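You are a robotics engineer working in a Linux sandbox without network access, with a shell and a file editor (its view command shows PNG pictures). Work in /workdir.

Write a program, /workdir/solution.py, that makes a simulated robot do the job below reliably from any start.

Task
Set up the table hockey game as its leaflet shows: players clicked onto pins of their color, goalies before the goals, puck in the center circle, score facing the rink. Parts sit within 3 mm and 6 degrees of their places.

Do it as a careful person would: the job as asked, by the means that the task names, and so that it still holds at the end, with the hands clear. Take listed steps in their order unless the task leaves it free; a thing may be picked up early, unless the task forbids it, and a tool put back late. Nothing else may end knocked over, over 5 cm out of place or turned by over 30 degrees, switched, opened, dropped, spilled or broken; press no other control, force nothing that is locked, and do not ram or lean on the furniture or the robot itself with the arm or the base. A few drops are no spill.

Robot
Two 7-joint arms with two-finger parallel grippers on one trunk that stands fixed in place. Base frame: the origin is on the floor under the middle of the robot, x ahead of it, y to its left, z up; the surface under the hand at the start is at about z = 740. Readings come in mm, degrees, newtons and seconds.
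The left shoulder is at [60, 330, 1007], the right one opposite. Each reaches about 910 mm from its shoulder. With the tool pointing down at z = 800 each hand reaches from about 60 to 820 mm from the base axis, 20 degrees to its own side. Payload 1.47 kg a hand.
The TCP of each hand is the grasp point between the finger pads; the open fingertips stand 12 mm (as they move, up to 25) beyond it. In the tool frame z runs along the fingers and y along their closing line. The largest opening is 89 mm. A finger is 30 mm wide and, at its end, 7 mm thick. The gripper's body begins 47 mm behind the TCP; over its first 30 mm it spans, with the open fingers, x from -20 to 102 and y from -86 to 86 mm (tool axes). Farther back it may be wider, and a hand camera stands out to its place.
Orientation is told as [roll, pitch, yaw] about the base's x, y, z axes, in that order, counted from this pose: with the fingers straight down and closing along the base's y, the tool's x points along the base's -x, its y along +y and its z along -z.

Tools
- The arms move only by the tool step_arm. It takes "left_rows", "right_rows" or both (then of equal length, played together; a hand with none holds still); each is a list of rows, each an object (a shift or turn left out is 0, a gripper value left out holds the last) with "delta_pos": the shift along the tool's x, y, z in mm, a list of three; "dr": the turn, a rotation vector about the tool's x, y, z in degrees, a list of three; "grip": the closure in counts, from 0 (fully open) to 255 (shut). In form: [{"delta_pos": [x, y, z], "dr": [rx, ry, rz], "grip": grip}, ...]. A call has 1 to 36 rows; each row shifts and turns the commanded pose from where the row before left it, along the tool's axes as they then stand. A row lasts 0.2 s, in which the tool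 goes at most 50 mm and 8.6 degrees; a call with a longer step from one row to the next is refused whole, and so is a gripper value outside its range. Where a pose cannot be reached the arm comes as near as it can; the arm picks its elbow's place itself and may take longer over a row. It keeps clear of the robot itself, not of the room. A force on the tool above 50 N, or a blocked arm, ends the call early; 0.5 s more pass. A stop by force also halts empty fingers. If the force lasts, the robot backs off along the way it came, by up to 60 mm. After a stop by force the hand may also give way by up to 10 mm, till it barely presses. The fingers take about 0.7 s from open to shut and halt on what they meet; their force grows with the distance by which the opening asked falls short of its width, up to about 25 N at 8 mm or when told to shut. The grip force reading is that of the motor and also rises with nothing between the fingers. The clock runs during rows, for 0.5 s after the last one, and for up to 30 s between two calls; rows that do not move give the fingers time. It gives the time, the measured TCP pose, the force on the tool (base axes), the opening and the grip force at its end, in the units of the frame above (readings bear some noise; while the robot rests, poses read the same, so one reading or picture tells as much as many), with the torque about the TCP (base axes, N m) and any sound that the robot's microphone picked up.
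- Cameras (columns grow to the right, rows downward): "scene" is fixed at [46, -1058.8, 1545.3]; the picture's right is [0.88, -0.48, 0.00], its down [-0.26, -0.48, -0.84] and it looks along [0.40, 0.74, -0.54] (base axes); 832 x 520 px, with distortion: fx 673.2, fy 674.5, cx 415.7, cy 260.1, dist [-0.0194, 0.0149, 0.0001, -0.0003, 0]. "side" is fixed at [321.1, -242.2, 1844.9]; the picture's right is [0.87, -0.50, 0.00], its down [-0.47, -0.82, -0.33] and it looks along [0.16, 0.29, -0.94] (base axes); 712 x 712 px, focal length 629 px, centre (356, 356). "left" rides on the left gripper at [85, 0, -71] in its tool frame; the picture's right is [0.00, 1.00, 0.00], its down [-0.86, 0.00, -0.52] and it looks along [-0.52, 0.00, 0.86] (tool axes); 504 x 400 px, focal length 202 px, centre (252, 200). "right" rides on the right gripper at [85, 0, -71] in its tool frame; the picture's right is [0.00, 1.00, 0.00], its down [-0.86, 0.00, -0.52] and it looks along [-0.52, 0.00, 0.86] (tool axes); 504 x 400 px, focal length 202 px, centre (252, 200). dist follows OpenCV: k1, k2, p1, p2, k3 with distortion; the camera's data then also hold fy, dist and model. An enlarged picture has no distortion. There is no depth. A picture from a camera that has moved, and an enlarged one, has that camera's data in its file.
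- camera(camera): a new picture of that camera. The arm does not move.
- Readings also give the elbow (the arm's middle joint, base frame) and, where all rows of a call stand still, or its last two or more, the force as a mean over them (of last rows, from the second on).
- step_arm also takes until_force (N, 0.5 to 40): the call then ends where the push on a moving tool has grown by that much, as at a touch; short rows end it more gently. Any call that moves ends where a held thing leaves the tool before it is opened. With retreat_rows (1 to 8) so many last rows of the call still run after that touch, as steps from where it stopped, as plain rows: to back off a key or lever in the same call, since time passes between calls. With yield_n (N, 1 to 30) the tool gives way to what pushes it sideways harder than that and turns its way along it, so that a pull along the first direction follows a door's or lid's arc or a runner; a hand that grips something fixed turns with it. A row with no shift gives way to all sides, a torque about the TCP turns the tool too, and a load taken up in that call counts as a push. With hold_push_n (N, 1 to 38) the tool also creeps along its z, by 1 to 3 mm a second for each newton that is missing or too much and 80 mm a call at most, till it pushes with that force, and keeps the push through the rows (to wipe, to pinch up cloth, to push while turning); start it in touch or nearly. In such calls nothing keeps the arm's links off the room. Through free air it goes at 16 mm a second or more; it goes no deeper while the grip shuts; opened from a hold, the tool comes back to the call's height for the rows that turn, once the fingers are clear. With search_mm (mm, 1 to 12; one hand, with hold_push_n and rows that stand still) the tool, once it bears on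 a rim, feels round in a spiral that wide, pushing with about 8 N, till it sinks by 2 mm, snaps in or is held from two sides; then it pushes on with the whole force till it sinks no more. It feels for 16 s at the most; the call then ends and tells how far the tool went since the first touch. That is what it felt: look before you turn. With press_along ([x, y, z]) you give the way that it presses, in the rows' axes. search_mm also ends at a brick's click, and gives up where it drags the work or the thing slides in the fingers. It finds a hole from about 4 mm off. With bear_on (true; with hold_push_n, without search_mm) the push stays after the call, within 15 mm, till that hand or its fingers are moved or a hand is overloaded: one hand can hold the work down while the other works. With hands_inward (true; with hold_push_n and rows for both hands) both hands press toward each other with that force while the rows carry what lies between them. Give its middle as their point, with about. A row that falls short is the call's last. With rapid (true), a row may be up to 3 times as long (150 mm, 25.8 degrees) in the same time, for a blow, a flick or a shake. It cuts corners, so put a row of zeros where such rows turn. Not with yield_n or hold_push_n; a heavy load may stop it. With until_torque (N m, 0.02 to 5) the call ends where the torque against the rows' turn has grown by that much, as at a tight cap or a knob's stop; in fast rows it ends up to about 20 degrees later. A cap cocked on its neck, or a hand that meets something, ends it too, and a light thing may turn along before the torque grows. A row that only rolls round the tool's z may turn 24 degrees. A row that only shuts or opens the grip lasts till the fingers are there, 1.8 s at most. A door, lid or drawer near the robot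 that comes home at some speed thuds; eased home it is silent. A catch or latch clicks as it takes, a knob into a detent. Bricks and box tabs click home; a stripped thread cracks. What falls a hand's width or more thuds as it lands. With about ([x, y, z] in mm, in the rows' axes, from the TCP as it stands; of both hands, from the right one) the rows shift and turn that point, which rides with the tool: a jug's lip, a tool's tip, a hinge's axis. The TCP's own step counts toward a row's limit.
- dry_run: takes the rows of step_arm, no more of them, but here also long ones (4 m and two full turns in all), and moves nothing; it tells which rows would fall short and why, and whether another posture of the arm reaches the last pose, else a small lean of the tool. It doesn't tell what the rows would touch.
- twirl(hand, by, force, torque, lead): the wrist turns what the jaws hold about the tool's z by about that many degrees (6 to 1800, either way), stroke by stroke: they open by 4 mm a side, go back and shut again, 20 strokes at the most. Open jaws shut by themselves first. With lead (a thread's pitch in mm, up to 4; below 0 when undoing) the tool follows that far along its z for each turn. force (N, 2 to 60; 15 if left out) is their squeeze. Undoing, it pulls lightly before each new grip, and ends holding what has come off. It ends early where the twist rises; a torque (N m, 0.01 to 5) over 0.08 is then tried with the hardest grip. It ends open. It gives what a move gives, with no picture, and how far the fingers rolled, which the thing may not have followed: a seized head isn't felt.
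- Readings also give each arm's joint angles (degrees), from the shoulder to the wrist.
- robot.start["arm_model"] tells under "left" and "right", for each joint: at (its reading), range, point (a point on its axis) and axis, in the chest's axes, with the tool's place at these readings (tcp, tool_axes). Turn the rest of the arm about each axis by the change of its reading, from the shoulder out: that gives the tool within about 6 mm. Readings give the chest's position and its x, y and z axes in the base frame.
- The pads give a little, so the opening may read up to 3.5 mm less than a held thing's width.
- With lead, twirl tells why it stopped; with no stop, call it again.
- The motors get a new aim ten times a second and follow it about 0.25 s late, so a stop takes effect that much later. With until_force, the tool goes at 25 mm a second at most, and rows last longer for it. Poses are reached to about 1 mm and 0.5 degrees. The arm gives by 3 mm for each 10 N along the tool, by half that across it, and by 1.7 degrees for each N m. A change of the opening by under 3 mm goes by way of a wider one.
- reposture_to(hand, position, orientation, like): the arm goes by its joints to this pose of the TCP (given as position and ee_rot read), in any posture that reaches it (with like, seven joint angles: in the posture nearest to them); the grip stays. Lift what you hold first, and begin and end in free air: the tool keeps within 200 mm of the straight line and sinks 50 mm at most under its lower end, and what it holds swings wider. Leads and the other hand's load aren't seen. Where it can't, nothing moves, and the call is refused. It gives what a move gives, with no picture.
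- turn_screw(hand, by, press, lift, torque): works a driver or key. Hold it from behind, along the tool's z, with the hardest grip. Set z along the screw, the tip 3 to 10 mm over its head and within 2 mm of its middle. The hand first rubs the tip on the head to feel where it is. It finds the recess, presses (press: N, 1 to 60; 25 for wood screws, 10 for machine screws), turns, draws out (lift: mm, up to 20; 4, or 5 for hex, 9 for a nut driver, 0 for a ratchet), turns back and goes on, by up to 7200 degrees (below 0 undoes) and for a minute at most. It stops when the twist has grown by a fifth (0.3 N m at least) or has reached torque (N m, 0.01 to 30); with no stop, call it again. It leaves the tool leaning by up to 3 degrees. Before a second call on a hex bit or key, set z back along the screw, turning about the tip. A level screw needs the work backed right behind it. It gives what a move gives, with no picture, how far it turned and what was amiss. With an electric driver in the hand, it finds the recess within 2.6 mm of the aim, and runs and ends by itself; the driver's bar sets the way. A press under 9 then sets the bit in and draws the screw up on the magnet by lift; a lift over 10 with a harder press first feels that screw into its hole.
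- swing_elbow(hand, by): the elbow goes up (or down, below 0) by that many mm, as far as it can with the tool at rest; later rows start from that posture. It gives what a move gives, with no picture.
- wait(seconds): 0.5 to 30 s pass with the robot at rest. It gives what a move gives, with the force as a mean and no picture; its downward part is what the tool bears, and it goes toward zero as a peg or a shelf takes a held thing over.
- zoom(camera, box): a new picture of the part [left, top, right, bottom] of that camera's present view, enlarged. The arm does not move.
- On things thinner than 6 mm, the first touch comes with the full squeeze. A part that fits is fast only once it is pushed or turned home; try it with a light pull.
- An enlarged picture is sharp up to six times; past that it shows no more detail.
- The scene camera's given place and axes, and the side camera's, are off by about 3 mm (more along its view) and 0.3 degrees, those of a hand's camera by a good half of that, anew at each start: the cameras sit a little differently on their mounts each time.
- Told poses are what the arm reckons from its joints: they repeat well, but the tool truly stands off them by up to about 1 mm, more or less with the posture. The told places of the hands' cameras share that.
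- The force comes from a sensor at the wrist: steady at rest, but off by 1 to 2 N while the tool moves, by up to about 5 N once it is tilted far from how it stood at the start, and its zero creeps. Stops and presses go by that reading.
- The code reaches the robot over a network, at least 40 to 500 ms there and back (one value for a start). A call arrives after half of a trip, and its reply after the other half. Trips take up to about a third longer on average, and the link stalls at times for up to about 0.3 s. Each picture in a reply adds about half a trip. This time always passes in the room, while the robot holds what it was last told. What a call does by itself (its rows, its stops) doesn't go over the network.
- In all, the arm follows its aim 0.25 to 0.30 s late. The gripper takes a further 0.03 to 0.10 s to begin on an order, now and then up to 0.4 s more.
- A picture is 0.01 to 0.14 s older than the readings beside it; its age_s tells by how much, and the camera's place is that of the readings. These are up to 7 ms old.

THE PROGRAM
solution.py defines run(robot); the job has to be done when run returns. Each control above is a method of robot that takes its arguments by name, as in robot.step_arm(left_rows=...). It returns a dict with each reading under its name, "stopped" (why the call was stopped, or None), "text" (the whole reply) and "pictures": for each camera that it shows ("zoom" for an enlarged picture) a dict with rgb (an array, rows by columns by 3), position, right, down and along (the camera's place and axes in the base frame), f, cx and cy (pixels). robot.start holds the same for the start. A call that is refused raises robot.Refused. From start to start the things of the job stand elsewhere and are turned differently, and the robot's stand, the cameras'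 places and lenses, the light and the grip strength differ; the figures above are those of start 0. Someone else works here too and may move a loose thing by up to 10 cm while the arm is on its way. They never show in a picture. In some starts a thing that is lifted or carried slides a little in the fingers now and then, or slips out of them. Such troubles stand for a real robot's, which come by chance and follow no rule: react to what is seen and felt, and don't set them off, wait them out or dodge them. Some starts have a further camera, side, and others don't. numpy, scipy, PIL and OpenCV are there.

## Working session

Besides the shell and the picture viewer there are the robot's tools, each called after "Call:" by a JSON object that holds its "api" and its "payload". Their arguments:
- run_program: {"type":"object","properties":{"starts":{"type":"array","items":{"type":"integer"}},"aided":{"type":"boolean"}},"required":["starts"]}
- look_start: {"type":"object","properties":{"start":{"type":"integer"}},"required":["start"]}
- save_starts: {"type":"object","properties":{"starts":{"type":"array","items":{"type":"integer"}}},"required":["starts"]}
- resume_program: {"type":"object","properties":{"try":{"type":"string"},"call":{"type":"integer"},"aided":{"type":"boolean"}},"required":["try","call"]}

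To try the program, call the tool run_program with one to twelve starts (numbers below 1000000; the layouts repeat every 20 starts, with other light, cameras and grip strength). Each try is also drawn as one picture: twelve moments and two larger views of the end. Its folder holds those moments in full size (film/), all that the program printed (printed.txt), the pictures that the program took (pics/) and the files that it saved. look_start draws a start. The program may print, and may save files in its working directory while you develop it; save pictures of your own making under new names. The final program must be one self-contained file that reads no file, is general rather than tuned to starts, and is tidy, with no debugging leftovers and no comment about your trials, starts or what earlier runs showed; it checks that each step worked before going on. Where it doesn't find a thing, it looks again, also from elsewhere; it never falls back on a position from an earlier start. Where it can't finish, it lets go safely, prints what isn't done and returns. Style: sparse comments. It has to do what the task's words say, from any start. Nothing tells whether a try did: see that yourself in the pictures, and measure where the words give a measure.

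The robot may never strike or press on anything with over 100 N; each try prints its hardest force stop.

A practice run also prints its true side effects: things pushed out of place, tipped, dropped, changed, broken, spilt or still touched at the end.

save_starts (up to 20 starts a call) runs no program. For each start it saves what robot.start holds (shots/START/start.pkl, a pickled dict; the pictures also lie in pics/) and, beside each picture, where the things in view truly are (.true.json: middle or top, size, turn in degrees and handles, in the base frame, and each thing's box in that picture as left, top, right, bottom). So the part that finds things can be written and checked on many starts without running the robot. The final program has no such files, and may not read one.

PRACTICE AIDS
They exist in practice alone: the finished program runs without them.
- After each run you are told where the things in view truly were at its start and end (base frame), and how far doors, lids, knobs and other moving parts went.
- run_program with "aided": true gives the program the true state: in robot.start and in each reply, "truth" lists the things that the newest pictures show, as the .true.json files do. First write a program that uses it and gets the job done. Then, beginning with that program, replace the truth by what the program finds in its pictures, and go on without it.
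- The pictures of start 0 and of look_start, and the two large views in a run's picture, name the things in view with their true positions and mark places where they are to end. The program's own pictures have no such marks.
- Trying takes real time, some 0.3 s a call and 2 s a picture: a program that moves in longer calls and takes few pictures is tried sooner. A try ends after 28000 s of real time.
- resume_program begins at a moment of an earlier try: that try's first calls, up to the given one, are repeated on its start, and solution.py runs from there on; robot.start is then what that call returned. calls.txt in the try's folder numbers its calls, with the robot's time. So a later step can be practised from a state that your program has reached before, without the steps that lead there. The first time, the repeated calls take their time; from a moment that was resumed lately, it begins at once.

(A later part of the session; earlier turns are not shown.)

```bash
cd /workdir && cat src/30_view.py
```

```text
# ---------------------------------------------------------------- pictures

# hue, its tolerance, and the saturation range, in the plane of log(R/G) and log(B/G)
PAINTS = {'orange': (-50, 20, 0.8, 9), 'wood': (-57, 18, 0.3, 0.95), 'purple': (50, 26, 0.33, 9),
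          'red': (-3, 18, 0.5, 9), 'blue': (128, 26, 0.3, 9), 'green': (-103, 16, 0.55, 9),
          'yellow': (-88, 14, 0.45, 9)}
LENS = frame((85, 0, -71.35), np.c_[(0, 1, 0), (-0.8558, 0, -0.5173), (-0.5173, 0, 0.8558)])


def ramp(value, low, high):
    return np.clip((value - low) / (high - low), 0, 1)


def sample(image, uv):
    """Bilinear values of an image at any array of pixel places."""
    flat = np.zeros((-(-uv[..., 0].size // 512) * 512 or 512, 2), np.float32)
    flat[:uv[..., 0].size] = uv.reshape(-1, 2)
    out = cv2.remap(image, flat.reshape(-1, 512, 2), None, cv2.INTER_LINEAR, borderMode=cv2.BORDER_REPLICATE)
    return out.reshape(len(flat), -1)[:uv[..., 0].size].reshape(uv.shape[:-1] + image.shape[2:])


class Camera:
    """What has been learnt about a hand camera: the error of its mount, and its colour cast."""

    def __init__(self):
        self.mount = np.zeros(6)
        self.tint = np.zeros(2)


class View:
    def __init__(self, picture, camera, tool=None, hand=None):
        self.rgb = picture['rgb'].astype(np.float32)
        self.told = frame(picture['position'], np.c_[picture['right'], picture['down'], picture['along']])
        self.f, self.middle = picture['f'], np.array([picture['cx'], picture['cy']]) - 0.5
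        self.camera, self.tool, self.hand = camera, tool, hand
        self.maps, self.clear = {}, None
        self.align()

    def align(self):
        self.pose = self.told @ nudged(np.eye(4), self.camera.mount)
        self.eye = self.pose[:3, 3]

    def project(self, points):
        local = (points - self.eye) @ self.pose[:3, :3]
        return self.middle + self.f * local[..., :2] / np.maximum(local[..., 2:], 1e-3)

    def rays(self, uv):
        return unit(np.concatenate([(uv - self.middle) / self.f, np.ones_like(uv[..., :1])], -1) @ self.pose[:3, :3].T)

    def inside(self, uv, border=2):
        return ((uv > border) & (uv < np.array(self.rgb.shape[1::-1]) - 1 - border)).all(-1)

    def sees(self, points):
        """Whether points lie in the picture and clear of the hand."""
        uv = self.project(points)
        if self.clear is None:
            rays = self.rays(grid(np.arange(4, 504, 8.0), np.arange(4, 400, 8.0)).reshape(-1, 2))
            hit = self.hand.cast(apply(inv(self.tool), self.eye), rays @ self.tool[:3, :3])[1]
            self.clear = cv2.erode(np.float32(hit < 0).reshape(63, 50).T, None)
        return self.inside(uv) & (sample(self.clear, (uv - 4) / 8) > 0.5)

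    def chroma(self):
        r, g, b = np.log(cv2.GaussianBlur(self.rgb, (0, 0), 0.8) + 3).transpose(2, 0, 1)
        return r - g - np.float32(self.camera.tint[0]), b - g - np.float32(self.camera.tint[1])

    def map(self, paint):
        """An image that is higher by about 1 on that paint than beside it."""
        if paint not in self.maps:
            if paint in PAINTS:
                hue, spread, low, high = PAINTS[paint]
                a, b = self.chroma()
                strength = np.hypot(a, b)
                found = np.exp(-0.5 * (wrap(np.degrees(np.arctan2(b, a)) - hue) / spread) ** 4)
                found *= ramp(strength, 0.65 * low, 1.2 * low) * ramp(-strength, -1.2 * high, -0.85 * high)
            else:
                grey = self.rgb.min(2) if paint == 'white' else self.rgb.max(2)
                found = np.log2(cv2.GaussianBlur(grey, (0, 0), 0.6) + 4) * (-2.6 if paint == 'black' else 2.6)
            self.maps[paint] = found.astype(np.float32)
        return self.maps[paint]

    def contrast(self, paints, inner, outer):
        """How well each pair of pixel places shows its paint ending between them (-1 to 1)."""
        result = np.zeros(inner.shape[:-1], np.float32)
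        for paint in set(paints):
            k = paints == paint
            step = sample(self.map(paint), inner[k]) - sample(self.map(paint), outer[k])
            result[k] = np.clip(abs(step) if paint == 'steel' else step, -1, 1)
        return result

    def outline(self, model, pose, others=()):
        """The model's visible outline: points in its own frame, pixel places, pixel normals, paints."""
        point, normal, paint = model.outline(apply(inv(pose), self.eye))
        world = apply(pose, point)
        uv = self.project(world)
        keep = self.inside(uv) & (paint != 'none')
        blockers = list(others) + ([(self.hand, self.tool)] if self.hand else [])
        for blocker, place in blockers:
            eye, local = apply(inv(place), self.eye), apply(inv(place), world[keep])
            keep[keep] = blocker.cast(eye, unit(local - eye))[0] > norm(local - eye, axis=1) - 1
        across = self.project(apply(pose, point[keep] + normal[keep])) - uv[keep]
        # the picture is not square to off-axis rays, so the normal is taken from the projected tangent
        along = self.project(world[keep] + np.cross(normal[keep] @ pose[:3, :3].T, unit(world[keep] - self.eye))) - uv[keep]
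        normal = unit(along[:, ::-1] * (1, -1))
        scale = (normal * across).sum(1, keepdims=True)
        return point[keep], uv[keep], normal * np.sign(scale), abs(scale[:, 0]), paint[keep]

    def edges(self, model, pose, reach, others=()):
        """Seeks the true edge within reach mm of each outline point."""
        point, uv, normal, scale, paint = self.outline(model, pose, others)
        if not len(point):
            return None
        span = np.maximum(reach * scale, 2.0)[:, None]
        steps = np.linspace(-1, 1, 25) * span

        def at(shift):
            return uv[:, None] + (steps + shift)[..., None] * normal[:, None]
        side = np.clip(0.45 * scale, 1.2, 3.0)[:, None]
        slope = norm(sample(self.rgb, at(0.8)) - sample(self.rgb, at(-0.8)), axis=-1)
        fits = np.maximum(self.contrast(paint, at(-side), at(side)), 0) * self.inside(at(0))
        merit = fits * slope * np.exp(-0.9 * (steps / span) ** 2)
        rows, best = np.arange(len(point)), merit.argmax(1)
        near = np.clip(best[:, None] + (-1, 0, 1), 0, 24)
        bump = (fits * slope)[rows[:, None], near] ** 2 + 1e-9
        found = (steps[rows[:, None], near] * bump).sum(1) / bump.sum(1)
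        weight = fits[rows, best] * ramp(slope[rows, best], 1.5, 6) * (best > 0) * (best < 24)
        return point, uv + found[:, None] * normal, normal / scale[:, None], weight


def solve(misses, weights, start, prior, tolerance):
    """Robust least squares about zero with prior deviations; misses(x) is in mm."""
    x = start.copy()
    for _ in range(3):
        r = misses(x)
        J = np.stack([(misses(x + 0.01 * e) - r) / 0.01 for e in np.eye(len(x))], 1)
        w = weights / (1 + (r / tolerance) ** 2) ** 2
        x -= np.linalg.solve(J.T @ (J * w[:, None]) + np.diag(prior ** -2.0), J.T @ (w * r) + x / prior ** 2)
    return x


def fit(model, pose, views, prior, reaches=(3, 1.5, 0.8), others=(), pivot=None):
    """Fits a pose to the edges in the views. The prior's six deviations are in the pivot's frame.

    Returns the pose and the share of the outline that was found in place.
    """
    pivot = frame(pose[:3, 3]) if pivot is None else pivot
    rest, prior = inv(pivot) @ pose, np.array(prior, float) + 1e-3
    x = np.zeros(6)

    def placed(x):
        return pivot @ nudged(np.eye(4), x) @ rest

    def misses(x):
        T = placed(x)
        return np.concatenate([((v.project(apply(T, p)) - uv) * n).sum(1) for v, (p, uv, n, _) in seen])
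    for reach in reaches:
        seen = [(v, e) for v in views if (e := v.edges(model, placed(x), reach, others))]
        if not seen:
            return pose, 0.0
        weights = np.concatenate([e[3] for _, e in seen])
        x = solve(misses, weights * 600 * len(seen) / max(len(weights), 60), x, prior, 0.6 * reach)
    return placed(x), float(np.mean(weights * (abs(misses(x)) < max(0.7, 0.6 * reaches[-1]))))


def match(model, poses, views, radius=0, step=1, others=()):
    """The best of some poses, each tried at level shifts up to radius. Returns its score and the pose."""
    ticks = np.arange(-radius, radius + 0.01, step)
    shifts = grid(ticks, ticks, [0.0]).reshape(-1, 3)
    best = -1.0, poses[0]
    for pose in poses:
        total, count = np.zeros(len(shifts)), 0
        for view in views:
            point, _, normal, scale, paint = view.outline(model, pose, others)
            if len(point):
                uv = view.project(apply(pose, point)[:, None] + shifts)
                out = (normal * np.maximum(max(0.7 * step, 1) * scale, 1.2)[:, None])[:, None]
                total += view.contrast(paint, uv - out, uv + out).sum(0)
                count += len(point)
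        score = total / max(count, 0.06 * len(model.owner))
        if score.max() > best[0]:
            best = float(score.max()), shifted(pose, shifts[score.argmax()])
    return best




def agreement(model, pose, views, others=()):
    """How well the views show the outline (up to 1), and the sum of the evidence for it."""
    sums = np.zeros((2, 2))
    for view in views:
        _, uv, normal, scale, paint = view.outline(model, pose, others)
        out = normal * np.maximum(scale, 1.2)[:, None]
        weights = np.sqrt(balance(normal)) * [paint == paint, paint == model.paint[0]]
        sums += [weights @ view.contrast(paint, uv - out, uv + out), weights.sum(1)]
    whole, main = sums[0] / np.maximum(sums[1], (6, 2))
    return min(whole, 1.5 * main), sums[0, 0] - 0.25 * sums[1, 0]


def balance(normals):
    """Weights that let the short sides of an outline count like the long ones."""
    return 1 / ((normals[:, :2] @ normals[:, :2].T > 0.8).sum(1) + 1)


def edge_plan(views, cells, paint, top, bottom):
    """For each cell of a level grid and each of twelve headings: how well the views show a wall of
    that paint facing that way, and whether they look there. From behind its top shows, else its foot."""
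    normals = np.float32([np.cos(np.arange(12) * np.pi / 6), np.sin(np.arange(12) * np.pi / 6)])
    total, weight = np.zeros((2,) + cells.shape[:2] + (12,), np.float32)
    for view in views:
        rough = view.inside(view.project(cells[::8, ::8] + Z * bottom), -40)
        if not rough.any():
            continue
        part = tuple(slice(max(8 * k.min() - 8, 0), 8 * k.max() + 8) for k in np.nonzero(rough))
        behind = np.float32(cells[part] - view.eye)[..., :2] @ normals > 0
        for height, side in ((top, behind), (bottom, ~behind)):
            spots = cells[part] + Z * height
            fall = -2 * np.dstack(np.gradient(sample(view.map(paint), view.project(spots))))
            trust = side * np.float32(view.sees(spots) * unit(spots - view.eye)[..., 2] ** 4)[..., None]
            total[part] += trust * (fall @ normals).clip(-1, 1)
            weight[part] += trust
    return (np.array([total, weight]) / (weight + 0.03)).transpose(3, 0, 1, 2).copy()


def seek(model, rest, views, centre, radius, turns, cell):
    """Sweeps a model's outline over a square of the table; rest is its pose at x = y = yaw = 0.

    Returns the poses of the local peaks, best first.
    """
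    point, normal, paint = model.outline(apply(inv(rest), Z * 9000))
    normal = normal @ rest[:3, :3].T
    shares = np.cumsum(balance(normal) * (paint != 'none'))
    probes = np.searchsorted(shares, (np.arange(72) + 0.5) / 72 * shares[-1])
    point, normal, paint = apply(rest, point[probes]), normal[probes], paint[probes]
    below = apply(inv(rest), Z * -9000)
    depth, hit = model.cast(below, unit(apply(inv(rest), point - 0.3 * normal) - below))
    foot = np.where((hit >= 0) & (model.paint[hit] == paint), depth - 9000, point[:, 2])
    rise = max(4 * cell, np.ptp(point[:, 2]) / 12)
    walls = list(zip(paint, *(rest[2, 3] + np.round((z - rest[2, 3]) / rise) * rise for z in (point[:, 2], foot))))
    size = norm(point[:, :2], axis=1).max()
    pad, half = int(size / cell) + 2, int(radius / cell)
    ticks = np.arange(-half - pad, half + pad + 1) * cell
    cells = grid(centre[0] + ticks, centre[1] + ticks, [0.0])[:, :, 0]
    yaws = np.linspace(0, turns, 1 + int(math.radians(turns) * size / cell / 2), endpoint=False)
    span = 2 * half + 1
    sums = np.zeros((len(yaws), 2, span, span), np.float32)
    for wall in set(walls):
        plan = edge_plan(views, cells, *wall)
        for total, yaw in zip(sums, yaws):
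            for k in (k for k in range(len(walls)) if walls[k] == wall):
                i, j = np.round(turn(Z * yaw) @ point[k] / cell)[:2].astype(int) + pad
                total += plan[round((heading(normal[k]) + yaw) / 30) % 12, :, i:i + span, j:j + span]
    scores = sums[:, 0] / (0.8 * sums[:, 1] + 0.2 * len(walls))
    best = scores.max(0)
    peaks = np.argwhere((best == ndimage.maximum_filter(best, int(24 / cell) | 1)) & (best > 0.05))
    return [upright(*cells[i + pad, j + pad], yaws[scores[:, i, j].argmax()]) @ rest
            for i, j in sorted(peaks, key=lambda p: -best[tuple(p)])]
```

Call:
{"api": "run_program", "payload": {"starts": [0,3,4,10,2,6], "aided": true}}

```text
start 0: the program ran to its end; ended at 828 s after 390 calls; force stops 0; side effects: none; picture: runs/020_start0/film.png
truly, at the start (base frame, mm): toy goal middle [736.0, 111.0, 759.0], turned 0.0 degrees; end screen middle [759.0, 397.0, 778.0], turned -91.0 degrees; scoreboard post middle [716.0, -378.0, 795.0], turned -105.0 degrees; toy goal middle [790.0, -249.0, 759.0], turned -77.0 degrees; end screen middle [709.0, 398.0, 778.0], turned -91.0 degrees; scoreboard post middle [730.0, -324.0, 795.0], turned -105.0 degrees; toy scoreboard middle [557.0, -328.0, 763.0], turned 1.0 degrees; toy puck middle [506.0, 320.0, 745.0], turned 175.0 degrees; purple toy goalie middle [444.0, 345.0, 772.0], turned 48.0 degrees; purple toy skater middle [388.0, 254.0, 772.0], turned -99.0 degrees; purple toy skater middle [462.0, 413.0, 772.0], turned 41.0 degrees; purple toy skater middle [521.0, 434.0, 772.0], turned -60.0 degrees; purple toy skater middle [382.0, 203.0, 772.0], turned -98.0 degrees; purple toy skater middle [657.0, 347.0, 772.0], turned -170.0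 degrees; orange toy goalie middle [731.0, -60.0, 772.0], turned -65.0 degrees; orange toy skater middle [391.0, -98.0, 772.0], turned -116.0 degrees
truly, at the end (base frame, mm): toy goal middle [569.0, 197.0, 775.0], turned -90.0 degrees; end screen middle [570.0, -172.0, 799.0], turned -180.0 degrees; scoreboard post middle [686.0, -10.0, 810.0], turned 0.0 degrees; toy goal middle [569.0, -137.0, 775.0], turned 90.0 degrees; end screen middle [569.0, 231.0, 799.0], turned 0.0 degrees; scoreboard post middle [686.0, 70.0, 810.0], turned -31.0 degrees; toy scoreboard middle [686.0, 30.0, 867.0], turned -90.0 degrees; toy puck middle [569.0, 30.0, 761.0], turned 85.0 degrees; purple toy goalie middle [565.0, 153.0, 788.0], turned -87.0 degrees; purple toy skater middle [566.0, 71.0, 788.0], turned -87.0 degrees; purple toy skater middle [492.0, -7.0, 788.0], turned -89.0 degrees; purple toy skater middle [640.0, -6.0, 788.0], turned -94.0 degrees; purple toy skater middle [624.0, 120.0, 788.0], turned -89.0 degrees; purple toy skater middle [508.0, 119.0, 788.0], turned -87.0 degrees; orange toy goalie middle [566.0, -98.0, 788.0], turned -89.0 degrees; orange toy skater middle [640.0, 62.0, 788.0], turned -89.0 degrees
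The game is set up.

start 3: the program ran to its end; ended at 868 s after 385 calls; force stops 0; side effects: none; picture: runs/020_start3/film.png
truly, at the start (base frame, mm): toy goal middle [517.0, 208.0, 759.0], turned -138.0 degrees; end screen middle [655.0, 195.0, 778.0], turned -96.0 degrees; scoreboard post middle [655.0, -483.0, 795.0], turned -90.0 degrees; toy goal middle [554.0, -519.0, 759.0], turned 172.0 degrees; end screen middle [606.0, 200.0, 778.0], turned -96.0 degrees; scoreboard post middle [655.0, -427.0, 795.0], turned -90.0 degrees; toy scoreboard middle [805.0, -379.0, 763.0], turned -14.0 degrees; toy puck middle [803.0, 190.0, 745.0], turned 138.0 degrees; purple toy goalie middle [627.0, 303.0, 772.0], turned -6.0 degrees; purple toy skater middle [815.0, 276.0, 772.0], turned -159.0 degrees; purple toy skater middle [348.0, 9.0, 772.0], turned -73.0 degrees; purple toy skater middle [351.0, 79.0, 772.0], turned 161.0 degrees; purple toy skater middle [444.0, 279.0, 772.0], turned 58.0 degrees; purple toy skater middle [337.0, 276.0, 772.0], turned 144.0 degrees; orange toy goalie middle [708.0, -358.0, 772.0], turned 145.0 degrees; orange toy skater middle [497.0, -375.0, 772.0], turned 124.0 degrees
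truly, at the end (base frame, mm): toy goal middle [519.0, 47.0, 775.0], turned -90.0 degrees; end screen middle [519.0, 81.0, 799.0], turned -180.0 degrees; scoreboard post middle [636.0, -80.0, 810.0], turned 90.0 degrees; toy goal middle [519.0, -288.0, 775.0], turned 90.0 degrees; end screen middle [520.0, -322.0, 799.0], turned -180.0 degrees; scoreboard post middle [636.0, -160.0, 810.0], turned 91.0 degrees; toy scoreboard middle [636.0, -120.0, 867.0], turned -90.0 degrees; toy puck middle [519.0, -121.0, 761.0], turned 48.0 degrees; purple toy goalie middle [515.0, 4.0, 788.0], turned -89.0 degrees; purple toy skater middle [574.0, -31.0, 788.0], turned -89.0 degrees; purple toy skater middle [590.0, -156.0, 788.0], turned -89.0 degrees; purple toy skater middle [457.0, -31.0, 788.0], turned -89.0 degrees; purple toy skater middle [516.0, -80.0, 788.0], turned -89.0 degrees; purple toy skater middle [442.0, -157.0, 788.0], turned -89.0 degrees; orange toy goalie middle [516.0, -248.0, 788.0], turned -89.0 degrees; orange toy skater middle [458.0, -215.0, 788.0], turned -89.0 degrees
The game is set up.

start 4: the program ran to its end; ended at 1064 s after 428 calls; force stops 0; side effects: th screen0 is still touched; picture: runs/020_start4/film.png
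truly, at the start (base frame, mm): toy goal middle [683.0, 110.0, 759.0], turned 131.0 degrees; end screen middle [573.0, 145.0, 778.0], turned -90.0 degrees; scoreboard post middle [579.0, -514.0, 795.0], turned -99.0 degrees; toy goal middle [739.0, -443.0, 759.0], turned 107.0 degrees; end screen middle [523.0, 145.0, 778.0], turned -90.0 degrees; scoreboard post middle [587.0, -459.0, 795.0], turned -99.0 degrees; toy scoreboard middle [689.0, -550.0, 763.0], turned -160.0 degrees; toy puck middle [341.0, 90.0, 745.0], turned -23.0 degrees; purple toy goalie middle [427.0, 208.0, 772.0], turned 32.0 degrees; purple toy skater middle [628.0, 184.0, 772.0], turned 21.0 degrees; purple toy skater middle [793.0, 157.0, 772.0], turned -10.0 degrees; purple toy skater middle [400.0, 83.0, 772.0], turned 83.0 degrees; purple toy skater middle [292.0, 130.0, 772.0], turned 15.0 degrees; purple toy skater middle [372.0, 186.0, 772.0], turned -3.0 degrees; orange toy goalie middle [346.0, -502.0, 772.0], turned 169.0 degrees; orange toy skater middle [560.0, -611.0, 772.0], turned 109.0 degrees
truly, at the end (base frame, mm): toy goal middle [469.0, -3.0, 775.0], turned -90.0 degrees; end screen middle [478.0, 30.0, 828.0], turned -179.0 degrees; scoreboard post middle [579.0, -514.0, 795.0], turned -99.0 degrees; toy goal middle [469.0, -338.0, 775.0], turned 90.0 degrees; end screen middle [469.0, -372.0, 799.0], turned 0.0 degrees; scoreboard post middle [587.0, -459.0, 795.0], turned -99.0 degrees; toy scoreboard middle [689.0, -550.0, 763.0], turned -160.0 degrees; toy puck middle [470.0, -171.0, 761.0], turned 7.0 degrees; purple toy goalie middle [465.0, -47.0, 788.0], turned -89.0 degrees; purple toy skater middle [523.0, -81.0, 788.0], turned -91.0 degrees; purple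 toy skater middle [407.0, -81.0, 788.0], turned -90.0 degrees; purple toy skater middle [539.0, -207.0, 788.0], turned -90.0 degrees; purple toy skater middle [391.0, -207.0, 788.0], turned -92.0 degrees; purple toy skater middle [465.0, -130.0, 788.0], turned -89.0 degrees; orange toy goalie middle [465.0, -299.0, 788.0], turned -89.0 degrees; orange toy skater middle [391.0, -139.0, 788.0], turned -89.0 degrees
EXIT cannot put down

start 10: the program ran to its end; ended at 831 s after 397 calls; force stops 0; side effects: none; picture: runs/020_start10/film.png
truly, at the start (base frame, mm): toy goal middle [593.0, 302.0, 759.0], turned -91.0 degrees; end screen middle [774.0, 194.0, 778.0], turned -87.0 degrees; scoreboard post middle [801.0, -390.0, 795.0], turned -92.0 degrees; toy goal middle [636.0, -385.0, 759.0], turned 175.0 degrees; end screen middle [724.0, 191.0, 778.0], turned -87.0 degrees; scoreboard post middle [804.0, -334.0, 795.0], turned -92.0 degrees; toy scoreboard middle [685.0, -433.0, 763.0], turned -90.0 degrees; toy puck middle [426.0, 321.0, 745.0], turned -78.0 degrees; purple toy goalie middle [440.0, -84.0, 772.0], turned -147.0 degrees; purple toy skater middle [434.0, 43.0, 772.0], turned -177.0 degrees; purple toy skater middle [566.0, 220.0, 772.0], turned 1.0 degrees; purple toy skater middle [618.0, 244.0, 772.0], turned -106.0 degrees; purple toy skater middle [460.0, 249.0, 772.0], turned 4.0 degrees; purple toy skater middle [549.0, 160.0, 772.0], turned 84.0 degrees; orange toy goalie middle [527.0, -530.0, 772.0], turned -100.0 degrees; orange toy skater middle [500.0, -463.0, 772.0], turned -47.0 degrees
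truly, at the end (base frame, mm): toy goal middle [620.0, 47.0, 775.0], turned -90.0 degrees; end screen middle [619.0, 81.0, 799.0], turned 0.0 degrees; scoreboard post middle [735.0, -81.0, 810.0], turned -90.0 degrees; toy goal middle [617.0, -288.0, 775.0], turned 90.0 degrees; end screen middle [617.0, -322.0, 799.0], turned 180.0 degrees; scoreboard post middle [735.0, -162.0, 810.0], turned -120.0 degrees; toy scoreboard middle [735.0, -121.0, 867.0], turned -90.0 degrees; toy puck middle [617.0, -121.0, 761.0], turned -19.0 degrees; purple toy goalie middle [616.0, 3.0, 788.0], turned -87.0 degrees; purple toy skater middle [688.0, -157.0, 788.0], turned -90.0 degrees; purple toy skater middle [557.0, -31.0, 788.0], turned -90.0 degrees; purple toy skater middle [673.0, -31.0, 788.0], turned -88.0 degrees; purple toy skater middle [540.0, -156.0, 788.0], turned -90.0 degrees; purple toy skater middle [615.0, -80.0, 788.0], turned -90.0 degrees; orange toy goalie middle [614.0, -249.0, 788.0], turned -87.0 degrees; orange toy skater middle [614.0, -166.0, 788.0], turned -89.0 degrees
The game is set up.

start 2: the program ran to its end; ended at 860 s after 382 calls; force stops 0; side effects: none; picture: runs/020_start2/film.png
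truly, at the start (base frame, mm): toy goal middle [342.0, 322.0, 759.0], turned 178.0 degrees; end screen middle [551.0, 372.0, 778.0], turned -90.0 degrees; scoreboard post middle [495.0, -278.0, 795.0], turned -88.0 degrees; toy goal middle [233.0, -194.0, 759.0], turned 158.0 degrees; end screen middle [501.0, 372.0, 778.0], turned -90.0 degrees; scoreboard post middle [492.0, -222.0, 795.0], turned -88.0 degrees; toy scoreboard middle [567.0, -302.0, 763.0], turned 98.0 degrees; toy puck middle [439.0, 479.0, 745.0], turned 146.0 degrees; purple toy goalie middle [243.0, 44.0, 772.0], turned -147.0 degrees; purple toy skater middle [298.0, 424.0, 772.0], turned 122.0 degrees; purple toy skater middle [499.0, 485.0, 772.0], turned 15.0 degrees; purple toy skater middle [246.0, 298.0, 772.0], turned -93.0 degrees; purple toy skater middle [646.0, 321.0, 772.0], turned 53.0 degrees; purple toy skater middle [251.0, 239.0, 772.0], turned -66.0 degrees; orange toy goalie middle [317.0, -270.0, 772.0], turned 132.0 degrees; orange toy skater middle [655.0, -227.0, 772.0], turned -3.0 degrees
truly, at the end (base frame, mm): toy goal middle [416.0, 196.0, 775.0], turned -90.0 degrees; end screen middle [415.0, 230.0, 799.0], turned 0.0 degrees; scoreboard post middle [533.0, 69.0, 810.0], turned 90.0 degrees; toy goal middle [417.0, -139.0, 775.0], turned 90.0 degrees; end screen middle [417.0, -173.0, 799.0], turned -180.0 degrees; scoreboard post middle [533.0, -11.0, 810.0], turned 91.0 degrees; toy scoreboard middle [533.0, 29.0, 867.0], turned -90.0 degrees; toy puck middle [417.0, 28.0, 761.0], turned 146.0 degrees; purple toy goalie middle [412.0, 152.0, 788.0], turned -87.0 degrees; purple toy skater middle [339.0, -8.0, 788.0], turned -89.0 degrees; purple toy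 skater middle [470.0, 118.0, 788.0], turned -89.0 degrees; purple toy skater middle [487.0, -8.0, 788.0], turned -90.0 degrees; purple toy skater middle [413.0, 69.0, 788.0], turned -89.0 degrees; purple toy skater middle [354.0, 118.0, 788.0], turned -90.0 degrees; orange toy goalie middle [413.0, -100.0, 788.0], turned -89.0 degrees; orange toy skater middle [339.0, 60.0, 788.0], turned -89.0 degrees
The game is set up.

start 6: the program ran to its end; ended at 918 s after 411 calls; force stops 0; side effects: none; picture: runs/020_start6/film.png
truly, at the start (base frame, mm): toy goal middle [529.0, 418.0, 759.0], turned 96.0 degrees; end screen middle [633.0, 297.0, 778.0], turned -90.0 degrees; scoreboard post middle [674.0, -402.0, 795.0], turned -79.0 degrees; toy goal middle [504.0, -379.0, 759.0], turned -112.0 degrees; end screen middle [583.0, 297.0, 778.0], turned -90.0 degrees; scoreboard post middle [663.0, -347.0, 795.0], turned -79.0 degrees; toy scoreboard middle [596.0, -356.0, 763.0], turned 90.0 degrees; toy puck middle [716.0, 287.0, 745.0], turned -168.0 degrees; purple toy goalie middle [430.0, 224.0, 772.0], turned 88.0 degrees; purple toy skater middle [759.0, 206.0, 772.0], turned 61.0 degrees; purple toy skater middle [438.0, 354.0, 772.0], turned -3.0 degrees; purple toy skater middle [489.0, 261.0, 772.0], turned 169.0 degrees; purple toy skater middle [386.0, 357.0, 772.0], turned -137.0 degrees; purple toy skater middle [348.0, 109.0, 772.0], turned -74.0 degrees; orange toy goalie middle [373.0, -289.0, 772.0], turned -31.0 degrees; orange toy skater middle [335.0, -393.0, 772.0], turned 74.0 degrees
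truly, at the end (base frame, mm): toy goal middle [520.0, 147.0, 775.0], turned -90.0 degrees; end screen middle [520.0, 181.0, 799.0], turned -180.0 degrees; scoreboard post middle [636.0, 20.0, 810.0], turned 91.0 degrees; toy goal middle [519.0, -187.0, 775.0], turned 90.0 degrees; end screen middle [519.0, -221.0, 799.0], turned 180.0 degrees; scoreboard post middle [636.0, -60.0, 810.0], turned 91.0 degrees; toy scoreboard middle [636.0, -20.0, 867.0], turned -90.0 degrees; toy puck middle [520.0, -21.0, 761.0], turned -137.0 degrees; purple toy goalie middle [516.0, 104.0, 788.0], turned -89.0 degrees; purple toy skater middle [442.0, -56.0, 788.0], turned -89.0 degrees; purple toy skater middle [458.0, 70.0, 788.0], turned -90.0 degrees; purple toy skater middle [574.0, 70.0, 788.0], turned -89.0 degrees; purple toy skater middle [516.0, 21.0, 788.0], turned -89.0 degrees; purple toy skater middle [590.0, -56.0, 788.0], turned -89.0 degrees; orange toy goalie middle [516.0, -148.0, 788.0], turned -90.0 degrees; orange toy skater middle [590.0, 12.0, 788.0], turned -89.0 degrees
Looking again: the goal is not where it was.
The game is set up.
```

```bash
cd /workdir && python3 dev/sum.py 020_start4 | tail -8 && for s in 0 3 10 2 6; do python3 dev/sum.py 020_start$s | grep -E '==|SETB|NO|!|SEARCH|PRESS|\*' | cut -c1-260; done
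```

```text
288 oskate r c1.4 t10 see[-0.2 -0.2 0. ] 0.51 w24.0 d1 H[-0.4 -0.3 -0.2 -0.1 0.5 0.6] 0.41 R(0.8,0.4) SEARCH[-3.0, 0.4, -9.3] PRESS PRESS NOSEAT [-1.7 0.6 0. ] 23.7 H[0. 0.2 -0.1 0.3 0.1 3. ] 0.44 R(0.6,0.1) SEARCH[-1.0, 0.2, -8.3] PRESS PRESS NOSEAT [-0.8 0.8 0.2] 23.7 H[0.4 -0.3 -0. 0. -0.3 1.1] 0.42 R(0.2,0.1) SEARCH[-0.9, -0.1, -8.3] PRESS PRESS NOSEAT [-0.9 0.8 0.3] 23.7 H[-0.6 -0.3 -0.3 -0.2 0.4 0.5] 0.48 ok V(1.1,-0.2,4.2) 0.61
325 oskate r c0.0 t0 see[-1.2 -0. -0.6] 0.73
327 ogoali r c2.6 t0 see[0.9 0. 1.1] 0.76 w24.0 d1 H[0.1 -0.3 -0. -0.3 1.1 1. ] 0.43 R(-1.1,-0.1) SEARCH[-2.8, -0.3, -7.8] ok V(-1.9,0.1,0.5) 0.58 R(-0.5,-0.1)
341 oskate r c11.9 t20* see[-0.7 -0.4 -1.2] 0.89 w14.4 d8 H[-3.2 -0.5 -0.8 -1.4 0.7 -0.5] 0.73 ok V(-0.4,1.,1.1) 0.75
354 oskate r c0.0 t0 see[-0.8 0.1 -0.1] 0.79 w24.0 d4 H[-3.4 0.3 -0.2 0.1 1.3 0.8] 0.68 R(-1.1,-0.1) PRESS ok V(-0.1,0.3,-0.5) 0.74 R(-2.,0.)
368 puck r c0.0 t0 see[1.8 1.2 -0. ] 0.98 w21.6 d17 H[-2.1 -0.6 0.4 0.3 5.8 -0. ] 0.99 R(0.8,-0.3) ok V(1.,0.1,0.) 1.00 R(0.7,0.1)
382 end sc r c0.0 t0 see[1.5 1.3 0.1] 0.81 w5.6 d6 H[1. 0.5 -0.1 -0.3 1. -0.3] 0.61 R(-0.4,-0.3) SEARCH[-1.9, -0.3, -14.1] ok V(-1.4,-0.6,0.2) 0.87 R(0.2,-0.4)
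396 end sc l c0.2 t0 !repose see[0.4 1.2 0.1] 0.95 w5.6 d31 H[0.5 0.3 0.1 -0.1 0.3 0. ] 0.74 R(-1.7,0.7) SEARCH[-0.3, 2.1, -0.6] PRESS PRESS NOSEAT [-0.6 1.1 4.4] 5.6 H[-0.1 -0.3 0.1 -0.2 2.2 0. ] 0.82 R(-1.2,0.4) PRESS PRESS PRESS NOSEAT [0.4 -1.7 4.2] 6.1 H[-0.2 -0.1 0.1 0.2 0.7 -0.1] 0.82 R(0.,-0.) SEARCH[5.9, -0.8, -5.0] PRESS PRESS NOSEAT [5.2 -2.7 10.6] 6.1 END cpu 92s
== 020_start0
 !repose FOUND 27 lacking [] 55s
96 goal r c5.2 t10 !repose see[0.1 0.1 -0.1] 0.64 w69.2 d22 H[-1.1 -0.1 -0. 0.2 0.2 -0.6] 0.23 R(-0.6,-1.8) ok V(0.,0.6,-0.2) 0.58 R(-0.2,-0.7)
112 pskate l c0.2 t0 !repose see[-0.8 -0.6 1.4] 0.70 w24.0 d13 H[3.2 1.1 0.4 0.2 -2. -3.9] 0.55 R(0.4,1.2) SEARCH[1.2, 0.5, -0.7] ok V(-0.4,0.9,-3.6) 0.60 R(0.1,0.5)
143 pskate l c0.8 t0 see[0.2 -0.1 1.1] 0.70 w24.0 d6 H[-1.1 -0.4 -0.4 0.1 1.2 1. ] 0.65 R(-0.5,0.4) SEARCH[-1.7, 0.4, -7.7] ok V(-0.9,0.5,1.1) 0.62 R(-0.5,0.2)
157 pskate l c0.0 t0 see[-0.6 -0.1 3.6] 0.70 w23.6 d11 H[-0.1 0.6 -0.2 -0. 0.8 2.4] 0.61 R(0.1,-0.1) SEARCH[-1.4, 0.9, -7.7] ok V(-0.5,0.2,2.2) 0.63 R(-0.,-0.1)
184 pskate l c4.2 t20 see[-0.5 0.2 -1. ] 0.67 w26.0 d56 H[0.5 0.6 -0.1 0.3 -1.2 -2.1] 0.65 R(0.1,-0.1) SEARCH[-0.9, -0.3, -0.8] ok V(-1.1,-0.2,1.6) 0.72 R(-0.1,-0.4)
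211 oskate l c0.0 t0 !repose see[2.4 0.1 -2.3] 0.87 w24.0 d21 H[0.2 0. -0.1 -0.6 1.1 1.1] 0.73 R(0.,0.3) SEARCH[0.2, 0.6, -7.9] ok V(0.8,0.4,0.1) 0.69 R(0.1,0.2)
244 oskate r c0.0 t0 !repose see[-0.4 0.3 -1.2] 0.70 w23.6 d28 H[0.9 -0.4 -0.1 -0.5 1. 1.3] 0.67 R(-0.2,-0.5) ok V(0.2,0.,-0.2) 0.74 R(-0.1,-0.1)
260 oskate r c0.0 t0 !repose see[0.3 -1. -0.1] 0.78 w24.0 d1 H[0.9 -0.5 -0.2 -0.3 1.3 0.8] 0.69 R(-1.5,-0.4) ok V(0.7,-0.,-0.5) 0.74 R(-1.,-0.2)
289 puck l c0.2 t0 !repose see[0.3 0.3 -0. ] 0.94 w21.6 d3 H[-1.9 -0.4 0.6 0.1 3.6 -0. ] 0.94 R(2.2,0.8) ok V(1.,1.1,0.) 1.00 R(1.5,0.5)
333 post r c1.2 t10 !repose see[0.1 -0.3 0. ] 0.86 w9.5 d28 H[-1.9 -0.2 0.1 -0.3 -0.2 -0. ] 0.77 R(-1.1,-0.7) ok V(-0.5,-0.6,0.) 0.84 R(-0.3,-0.4)
349 post r c2.0 t20 !repose see[0.4 -0.2 0. ] 0.83 w10.0 d30 H[-0.2 -1.1 0. 0.4 -0.3 -0. ] 0.76 R(-1.4,-0.4) ok V(0.4,0.3,-0.) 0.79 R(-0.8,-0.3)
366 scoreb r c3.7 t20 !repose see[-0.3 0.1 -179.8] 0.82
373 scoreb r c3.7 t20 see[-0.3 0. 0. ] 0.83 w21.9 d19 H[0.5 0.4 0.5 -0.1 -0.7 0.2] 0.91 R(-0.5,0.3) ok V(0.6,0.7,0.2) 0.92 R(-1.1,-0.) !repose END cpu 79s
== 020_start3
 !repose !repose FOUND 27 lacking [] 51s
98 goal r c0.2 t0 !repose see[0. -0.1 -0. ] 0.67 w65.2 d10 H[-0.7 0.4 -0.1 -0.1 0.3 -0.3] 0.67 R(0.7,-1.1) ok V(0.3,0.2,-0.2) 0.58 R(0.5,-0.5)
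139 pskate l c0.2 t0 !repose see[-0.2 0.1 -0.2] 0.85 w24.0 d4 H[-1.7 0.4 -0.1 0. 0.8 0.5] 0.72 R(-0.,-0.2) ok V(0.3,-0.1,-0.) 0.86 R(0.2,-0.4)
155 pskate l c0.0 t0 see[-0.3 -0.3 -1.4] 0.84 w24.0 d69 H[-1.3 0.4 0.1 -0.1 0.6 0.9] 0.74 R(-0.1,-0.4) SEARCH[-0.3, 0.4, -7.6] ok V(0.1,-0.1,-0.1) 0.82 R(-0.1,-0.3)
172 pgoali l c1.3 t0 !repose see[-0.2 0.6 0.8] 0.81 w24.0 d14 H[-0.1 0.5 -0. 0.1 0.6 0.4] 0.72 R(-0.1,0.3) SEARCH[-0.1, 1.0, -7.8] ok V(0.1,0.6,0.4) 0.75 R(-0.3,0.2)
189 pskate l c5.2 t30 see[-0.7 0.5 1.6] 0.78 w26.4 d24 H[-0.3 0.3 -0.1 0.3 -0.4 0.5] 0.71 R(0.7,0.1) SEARCH[-0.7, 0.3, -7.9] ok V(-0.1,0.3,1.1) 0.74 R(0.4,0.)
203 oskate r c0.2 t0 !repose see[-0.8 -0.9 -2.1] 0.73 w23.6 d30 H[0.7 0.1 -0.1 0.6 0.4 1.4] 0.57 R(0.1,0.8) ok V(-0.5,0.4,1.) 0.57 R(0.5,0.2)
218 oskate r c0.0 t0 !repose see[-0.5 -0.3 -1.9] 0.80 w24.0 d2 H[0.2 0.7 -0.1 -0.2 0.3 0.1] 0.51 R(-0.2,0.3) ok V(-1.2,0.2,1.) 0.59 R(-0.8,-0.1)
233 oskate r c0.0 t0 see[-0. -0.3 -1.9] 0.72 w24.0 d2 H[1. -0.3 -0.1 -0.1 0.1 1.1] 0.58 R(1.4,0.) SEARCH[-3.6, 0.0, -9.3] ok V(-1.,0.5,0.8) 0.56 R(0.7,0.2)
275 ogoali r c3.8 t0 see[-1.3 0.3 1. ] 0.75 w24.0 d16 H[1.6 -0.4 0. -0.1 0.5 0.6] 0.47 R(1.2,0.2) SEARCH[-1.0, -0.4, -7.6] ok V(-0.2,0.3,0.6) 0.59 R(0.8,0.)
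290 puck l c6.0 t10 !repose see[-0.6 0.8 0. ] 1.00 w21.6 d29 H[-1.4 0.9 0.9 -0.4 -1.4 0. ] 0.94 R(-0.3,-0.7) ok V(-0.9,-0.8,0.) 1.00 R(0.,-0.7)
321 end sc r c3.2 t20 !repose see[-0.2 1.8 -0.1] 1.00 w5.5 d43 H[0.4 0.5 0.1 -0. 1. 0.3] 0.80 R(2.2,0.3) ok V(0.7,0.,0.1) 0.93 R(0.5,0.2)
364 scoreb r c4.8 t11 !repose see[-0.1 -0.1 179.9] 0.45
370 scoreb r c4.8 t11 see[-0.1 -0.1 0. ] 0.42 w22.1 d23 H[-3.8 1.6 0.7 0.1 2.4 0.3] 0.77 R(0.7,-0.4) ok V(0.4,-0.3,-0.) 0.86 R(-0.2,-0.5) !repose END cpu 76s
== 020_start10
96 goal r c3.6 t0 !repose see[-0.6 0.1 -0.2] 0.66 w65.1 d5 H[0.6 -0.4 0. 0.2 -0.8 0.2] 0.70 R(-0.,-1.1) SEARCH[-0.2, 0.2, -8.7] ok V(1.2,0.8,0.) 0.64 R(1.1,-0.1)
138 pskate l c0.2 t0 !repose see[0.6 0.4 0.8] 0.85 w23.5 d14 H[-0.6 -0.4 -0.3 -0.2 1.1 0.2] 0.76 R(-0.4,-1.) ok V(0.2,-0.1,-0.7) 0.86 R(-0.1,-0.4)
183 pskate l c1.0 t10 see[0.4 -0.3 -1.8] 0.72 w23.9 d41 H[-2. -0.5 -0.3 0.3 1. 2. ] 0.64 R(0.3,-0.1) SEARCH[-1.6, 0.6, -7.7] ok V(-0.2,0.5,1.6) 0.67 R(1.1,0.)
211 oskate r c0.2 t0 !repose see[0.1 -0.3 1.5] 0.81 w23.9 d0 H[-0.7 -0.7 -0.3 -0.3 1. 2.5] 0.56 R(0.7,1.3) ok V(-0.,0.4,1.6) 0.56 R(1.7,0.2)
227 oskate r c0.0 t0 see[-0.5 -0.1 -1.8] 0.72 w23.9 d17 H[0.3 0.7 -0.2 -0.3 0.9 1.3] 0.58 R(-0.4,0.) SEARCH[-0.4, 0.2, -0.7] ok V(-0.8,0.3,1.5) 0.55 R(0.7,0.2)
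254 oskate r c0.0 t0 see[0.2 0.3 1.1] 0.70 w23.5 d10 H[0.9 0.6 -0.1 0.3 0. 1.8] 0.60 R(1.2,0.1) SEARCH[-1.5, -0.4, -7.6] ok V(-1.4,0.3,1.1) 0.54 R(0.4,0.)
268 ogoali r c0.9 t0 see[-0.5 0.1 -0.8] 0.73 w23.9 d6 H[-0.6 0.7 0. 0.5 1.2 3.8] 0.47 R(-0.4,0.1) SEARCH[-0.8, 0.1, -0.7] ok V(-0.8,-0.,2.8) 0.53 R(0.3,0.)
282 puck l c3.2 t10 !repose see[0.2 0.6 0. ] 1.00 w22.1 d0 H[0.4 -0.1 1. -0. -0.7 -0. ] 0.91 R(-2.5,-1.4) ok V(-1.7,-0.9,0.) 1.00 R(-0.5,-0.6)
311 end sc r c1.2 t10 see[0.4 1.3 0.2] 0.87 w5.7 d46 H[-0.8 0.1 -0. -0.6 1.2 0.1] 0.72 R(1.8,0.8) SEARCH[-4.2, -3.9, -1.3] ok V(-2.6,-0.5,0.) 0.83 R(-0.4,-0.2)
329 end sc l c4.9 t20 !repose see[0.3 0.3 -0.1] 0.98 w5.7 d24 H[0.7 0.6 -0.1 -0.1 0.2 0.2] 0.77 R(-1.,-1.6) SEARCH[-1.8, 3.2, -0.2] ok V(-1.5,-0.3,-0.1) 0.93 R(-0.,-0.6)
345 post r c2.2 t20 !repose see[0.6 -0.4 0. ] 0.67 w10.1 d25 H[-0. -0.8 0.1 -0.3 -0.1 -0. ] 0.83 R(-0.4,0.5) ok V(0.3,0.9,0.) 0.78 R(-0.2,0.6)
377 scoreb r c3.4 t30 !repose see[0.8 -1.2 -179.9] 0.74
381 scoreb r c3.4 t30 see[-0.8 1.1 -0.1] 0.91 w22.1 d80 H[-0.8 -0.3 0.2 -0. 0.5 0.4] 0.79 R(-0.2,0.) ok V(-1.,1.,-0.) 0.98 R(-0.4,0.4) !repose END cpu 77s
== 020_start2
 !repose FOUND 27 lacking [] 52s
96 goal r c1.3 t10 !repose see[0.2 0.4 -0.1] 0.80 w65.3 d7 H[0.9 0. 0.2 0.1 -0.5 -0. ] 0.91 R(0.3,0.) SEARCH[-3.5, -2.8, -1.6] ok V(-2.6,-1.,-1.) 0.68 R(-2.3,-1.)
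128 pskate l c0.0 t0 see[0.1 0.2 -0.8] 0.77 w24.0 d13 H[-0.9 0.6 -0.3 0. 0.2 0.9] 0.70 R(-0.,0.) SEARCH[-0.8, 1.0, -7.7] ok V(-0.5,0.1,0.6) 0.69 R(-0.3,-0.2)
169 pskate l c1.4 t10 see[0. -0.2 -0.6] 0.88 w23.7 d43 H[0.2 0.3 -0.1 -0. 1. 0.4] 0.82 R(-0.4,-0.) PRESS PRESS PRESS NOSEAT [0.2 0.2 0.5] 23.7 H[-1. -0.5 -0.2 0.1 1. 0.1] 0.83 R(0.1,-0.3) ok V(-0.5,0.2,-0.7) 0.85 R(-1.4,-0.2)
203 oskate l c0.0 t0 see[-0.4 0.4 2.2] 0.66 w23.7 d1 H[1.1 0.1 0.1 -0.5 0.1 1.1] 0.68 R(0.5,-0.1) SEARCH[-0.5, 0.5, -0.7] ok V(0.3,0.2,-0.2) 0.78 R(0.2,-0.)
217 oskate r c0.2 t0 !repose see[0.4 0. -0.4] 0.86 w23.7 d4 H[-0.4 -0.6 -0.2 -0.3 1. 1. ] 0.69 R(-0.2,0.6) ok V(0.4,0.5,0.) 0.75 R(-0.,0.4)
276 oskate r c3.7 t30 see[0.5 0.2 -0.7] 0.75 w24.0 d17 H[1.8 0.1 -0.1 0.1 -0.7 1.9] 0.83 R(2.5,-0.1) SEARCH[-1.4, -0.3, -7.8] ok V(-0.3,-0.1,0.9) 0.76 R(0.2,-0.3)
291 puck l c0.2 t0 !repose see[0.1 0. 0. ] 0.85 w22.1 d4 H[-1.7 0. 1. -0. 4.4 0. ] 0.95 R(-0.,-0.2) ok V(-0.,-0.7,0.) 1.00 R(-0.1,-0.3)
306 end sc l c0.0 t0 see[0.1 -1. -0.1] 0.84 w5.6 d1 H[-1.1 -0.4 -0. 0.6 0.5 -0.1] 0.86 R(-0.1,0.4) SEARCH[-4.4, 0.7, -0.9] ok V(-2.,-0.1,0.7) 0.85 R(-2.6,-0.6)
334 post r c0.2 t0 !repose see[0.5 -0.9 0. ] 0.89 w9.6 d18 H[-2.9 0.6 -0. 0.3 1.1 -0. ] 0.83 R(0.,0.2) ok V(0.1,1.5,-0.) 0.87 R(0.3,0.5)
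350 post r c0.0 t0 !repose see[0.7 -1.1 0. ] 0.82 w9.6 d29 H[-2.4 0.7 -0.1 0.2 1. -0. ] 0.83 R(-0.1,0.3) ok V(0.1,1.3,-0.) 0.87 R(-0.2,0.)
366 scoreb r c0.0 t0 see[0.5 -0.8 0.1] 0.46 w22.1 d45 H[-1.4 0.2 1.1 -0.1 0.6 -0.1] 0.91 R(0.3,-0.3) ok V(0.3,0.3,-0.1) 0.81 R(-0.7,-0.1) !repose END cpu 75s
== 020_start6
82 goal l c0.0 t0 see[-2.5 -2.5 180. ] 0.00 SETBACK the goal is not where it was (array([529.1, 417.8, 7 FOUND 27 lacking [] 0s
94 goal r c0.2 t0 !repose see[-0.1 -0.3 0.1] 0.67 w65.3 d4 H[-0.9 0.2 -0.2 -0.1 0.1 -0.1] 0.65 R(-0.4,-0.1) ok V(0.2,1.1,0.3) 0.53 R(0.1,0.3)
109 goal l c1.2 t10 !repose see[-0.5 -0.4 -0.2] 0.77 w65.3 d22 H[-1.4 -0.1 -0.4 0. -0.2 -0. ] 0.85 R(0.5,0.3) ok V(0.6,0.4,-0.1) 0.65 R(0.2,-0.1)
124 pskate l c0.0 t0 !repose see[0. -0.2 -1.1] 0.70 w24.1 d57 H[-1. 0.7 -0.2 0.4 1.4 3.5] 0.53 R(0.,0.1) ok V(-0.9,-0.1,4.7) 0.62 R(-0.1,-0.4)
139 pskate l c0.0 t0 see[1.4 0. -1.7] 0.85 w24.1 d25 ! heard: pop H[-0. 0.3 -0.2 -0.1 1.5 0.1] 0.79 R(-0.5,-0.) ok V(0.2,0.1,-0.3) 0.81 R(-0.,-0.)
154 pskate l c0.0 t0 see[-0.3 0. -0.9] 0.87 w24.1 d0 H[2.6 -1.4 0.5 -0.1 -1. 0.9] 0.75 R(-0.3,-0.) SEARCH[-1.5, 0.2, -7.9] ok V(0.2,0.1,-0.4) 0.86 R(0.,-0.2)
170 pskate l c0.2 t0 see[0.2 -0.4 0.6] 0.86 w24.1 d3 H[2. -0.9 0.1 -0.3 0.7 0.5] 0.71 R(0.1,0.1) SEARCH[-1.1, 0.9, -8.4] ok V(-0.1,0.2,-0.4) 0.86 R(-0.1,-0.)
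227 oskate l c0.0 t0 see[0.3 -0.7 -0.9] 0.82 w23.5 d23 H[0.4 0.2 -0.1 0.1 0.4 0.8] 0.71 R(0.4,0.1) SEARCH[0.0, -0.2, -0.8] ok V(-0.1,0.3,-1.) 0.77 R(-0.5,0.1)
241 oskate r c0.2 t0 see[-0.4 -0.2 0.8] 0.76 w23.5 d7 H[3.6 -1.2 0.4 -0.1 -1.3 1.5] 0.65 R(-0.3,0.8) SEARCH[-1.2, -0.3, -8.3] ok V(0.3,0.6,0.2) 0.77 R(0.1,0.4)
270 oskate r c0.0 t0 !repose see[-0.8 -0.4 0.3] 0.80 w24.1 d9 H[0.4 0.1 -0.1 -0.4 1. 0.2] 0.68 R(-0.9,0.1) ok V(1.1,0.3,-0.3) 0.77 R(-0.7,0.2)
287 ogoali r c0.5 t0 see[-0.3 -0. 0.6] 0.72 w24.1 d14 H[-0.5 -0.8 -0.1 -0.2 0.3 -0.2] 0.37 R(1.6,0.7) SEARCH[-1.8, -0.2, -8.1] ok V(-0.2,0.2,-0.1) 0.50 R(-0.1,-0.)
301 oskate r c1.3 t10 see[-0.9 -0.5 2.9] 0.64 w24.1 d46 H[-0. 0.3 -0. 0.2 -0.6 2.2] 0.20 R(0.7,-0.1) SEARCH[0.1, -4.9, -9.3] ok V(-0.5,0.1,0.9) 0.54 R(0.9,-0.1)
343 end sc l c1.9 t10 see[-0.5 -0.9 0.1] 0.98 w5.4 d5 H[-1.6 -0.2 0. 0.1 1. 0.1] 0.87 R(-0.6,-0.4) SEARCH[-3.6, -2.1, -14.7] ok V(-2.5,-0.4,-0.2) 0.89 R(-0.7,-0.2)
357 post r c0.2 t0 !repose see[0.3 -1.3 0. ] 0.85 w9.5 d18 H[-0.8 -0.5 -0.1 -0.2 0.4 0. ] 0.93 R(-1.5,0.1) ok V(-0.2,1.6,-0.) 0.93 R(-0.1,0.5)
387 scoreb r c0.0 t0 !repose see[0. -0.5 -179.7] 0.76
393 scoreb r c0.0 t0 !repose see[0.6 -0.1 0.2] 0.75 w22.1 d28 H[0.3 1. 0.3 -0.1 0.2 -0.1] 0.78 R(0.8,0.4) ok V(-0.2,0.,0.) 0.78 R(-0.7,-0.3) !repose END cpu 82s
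```

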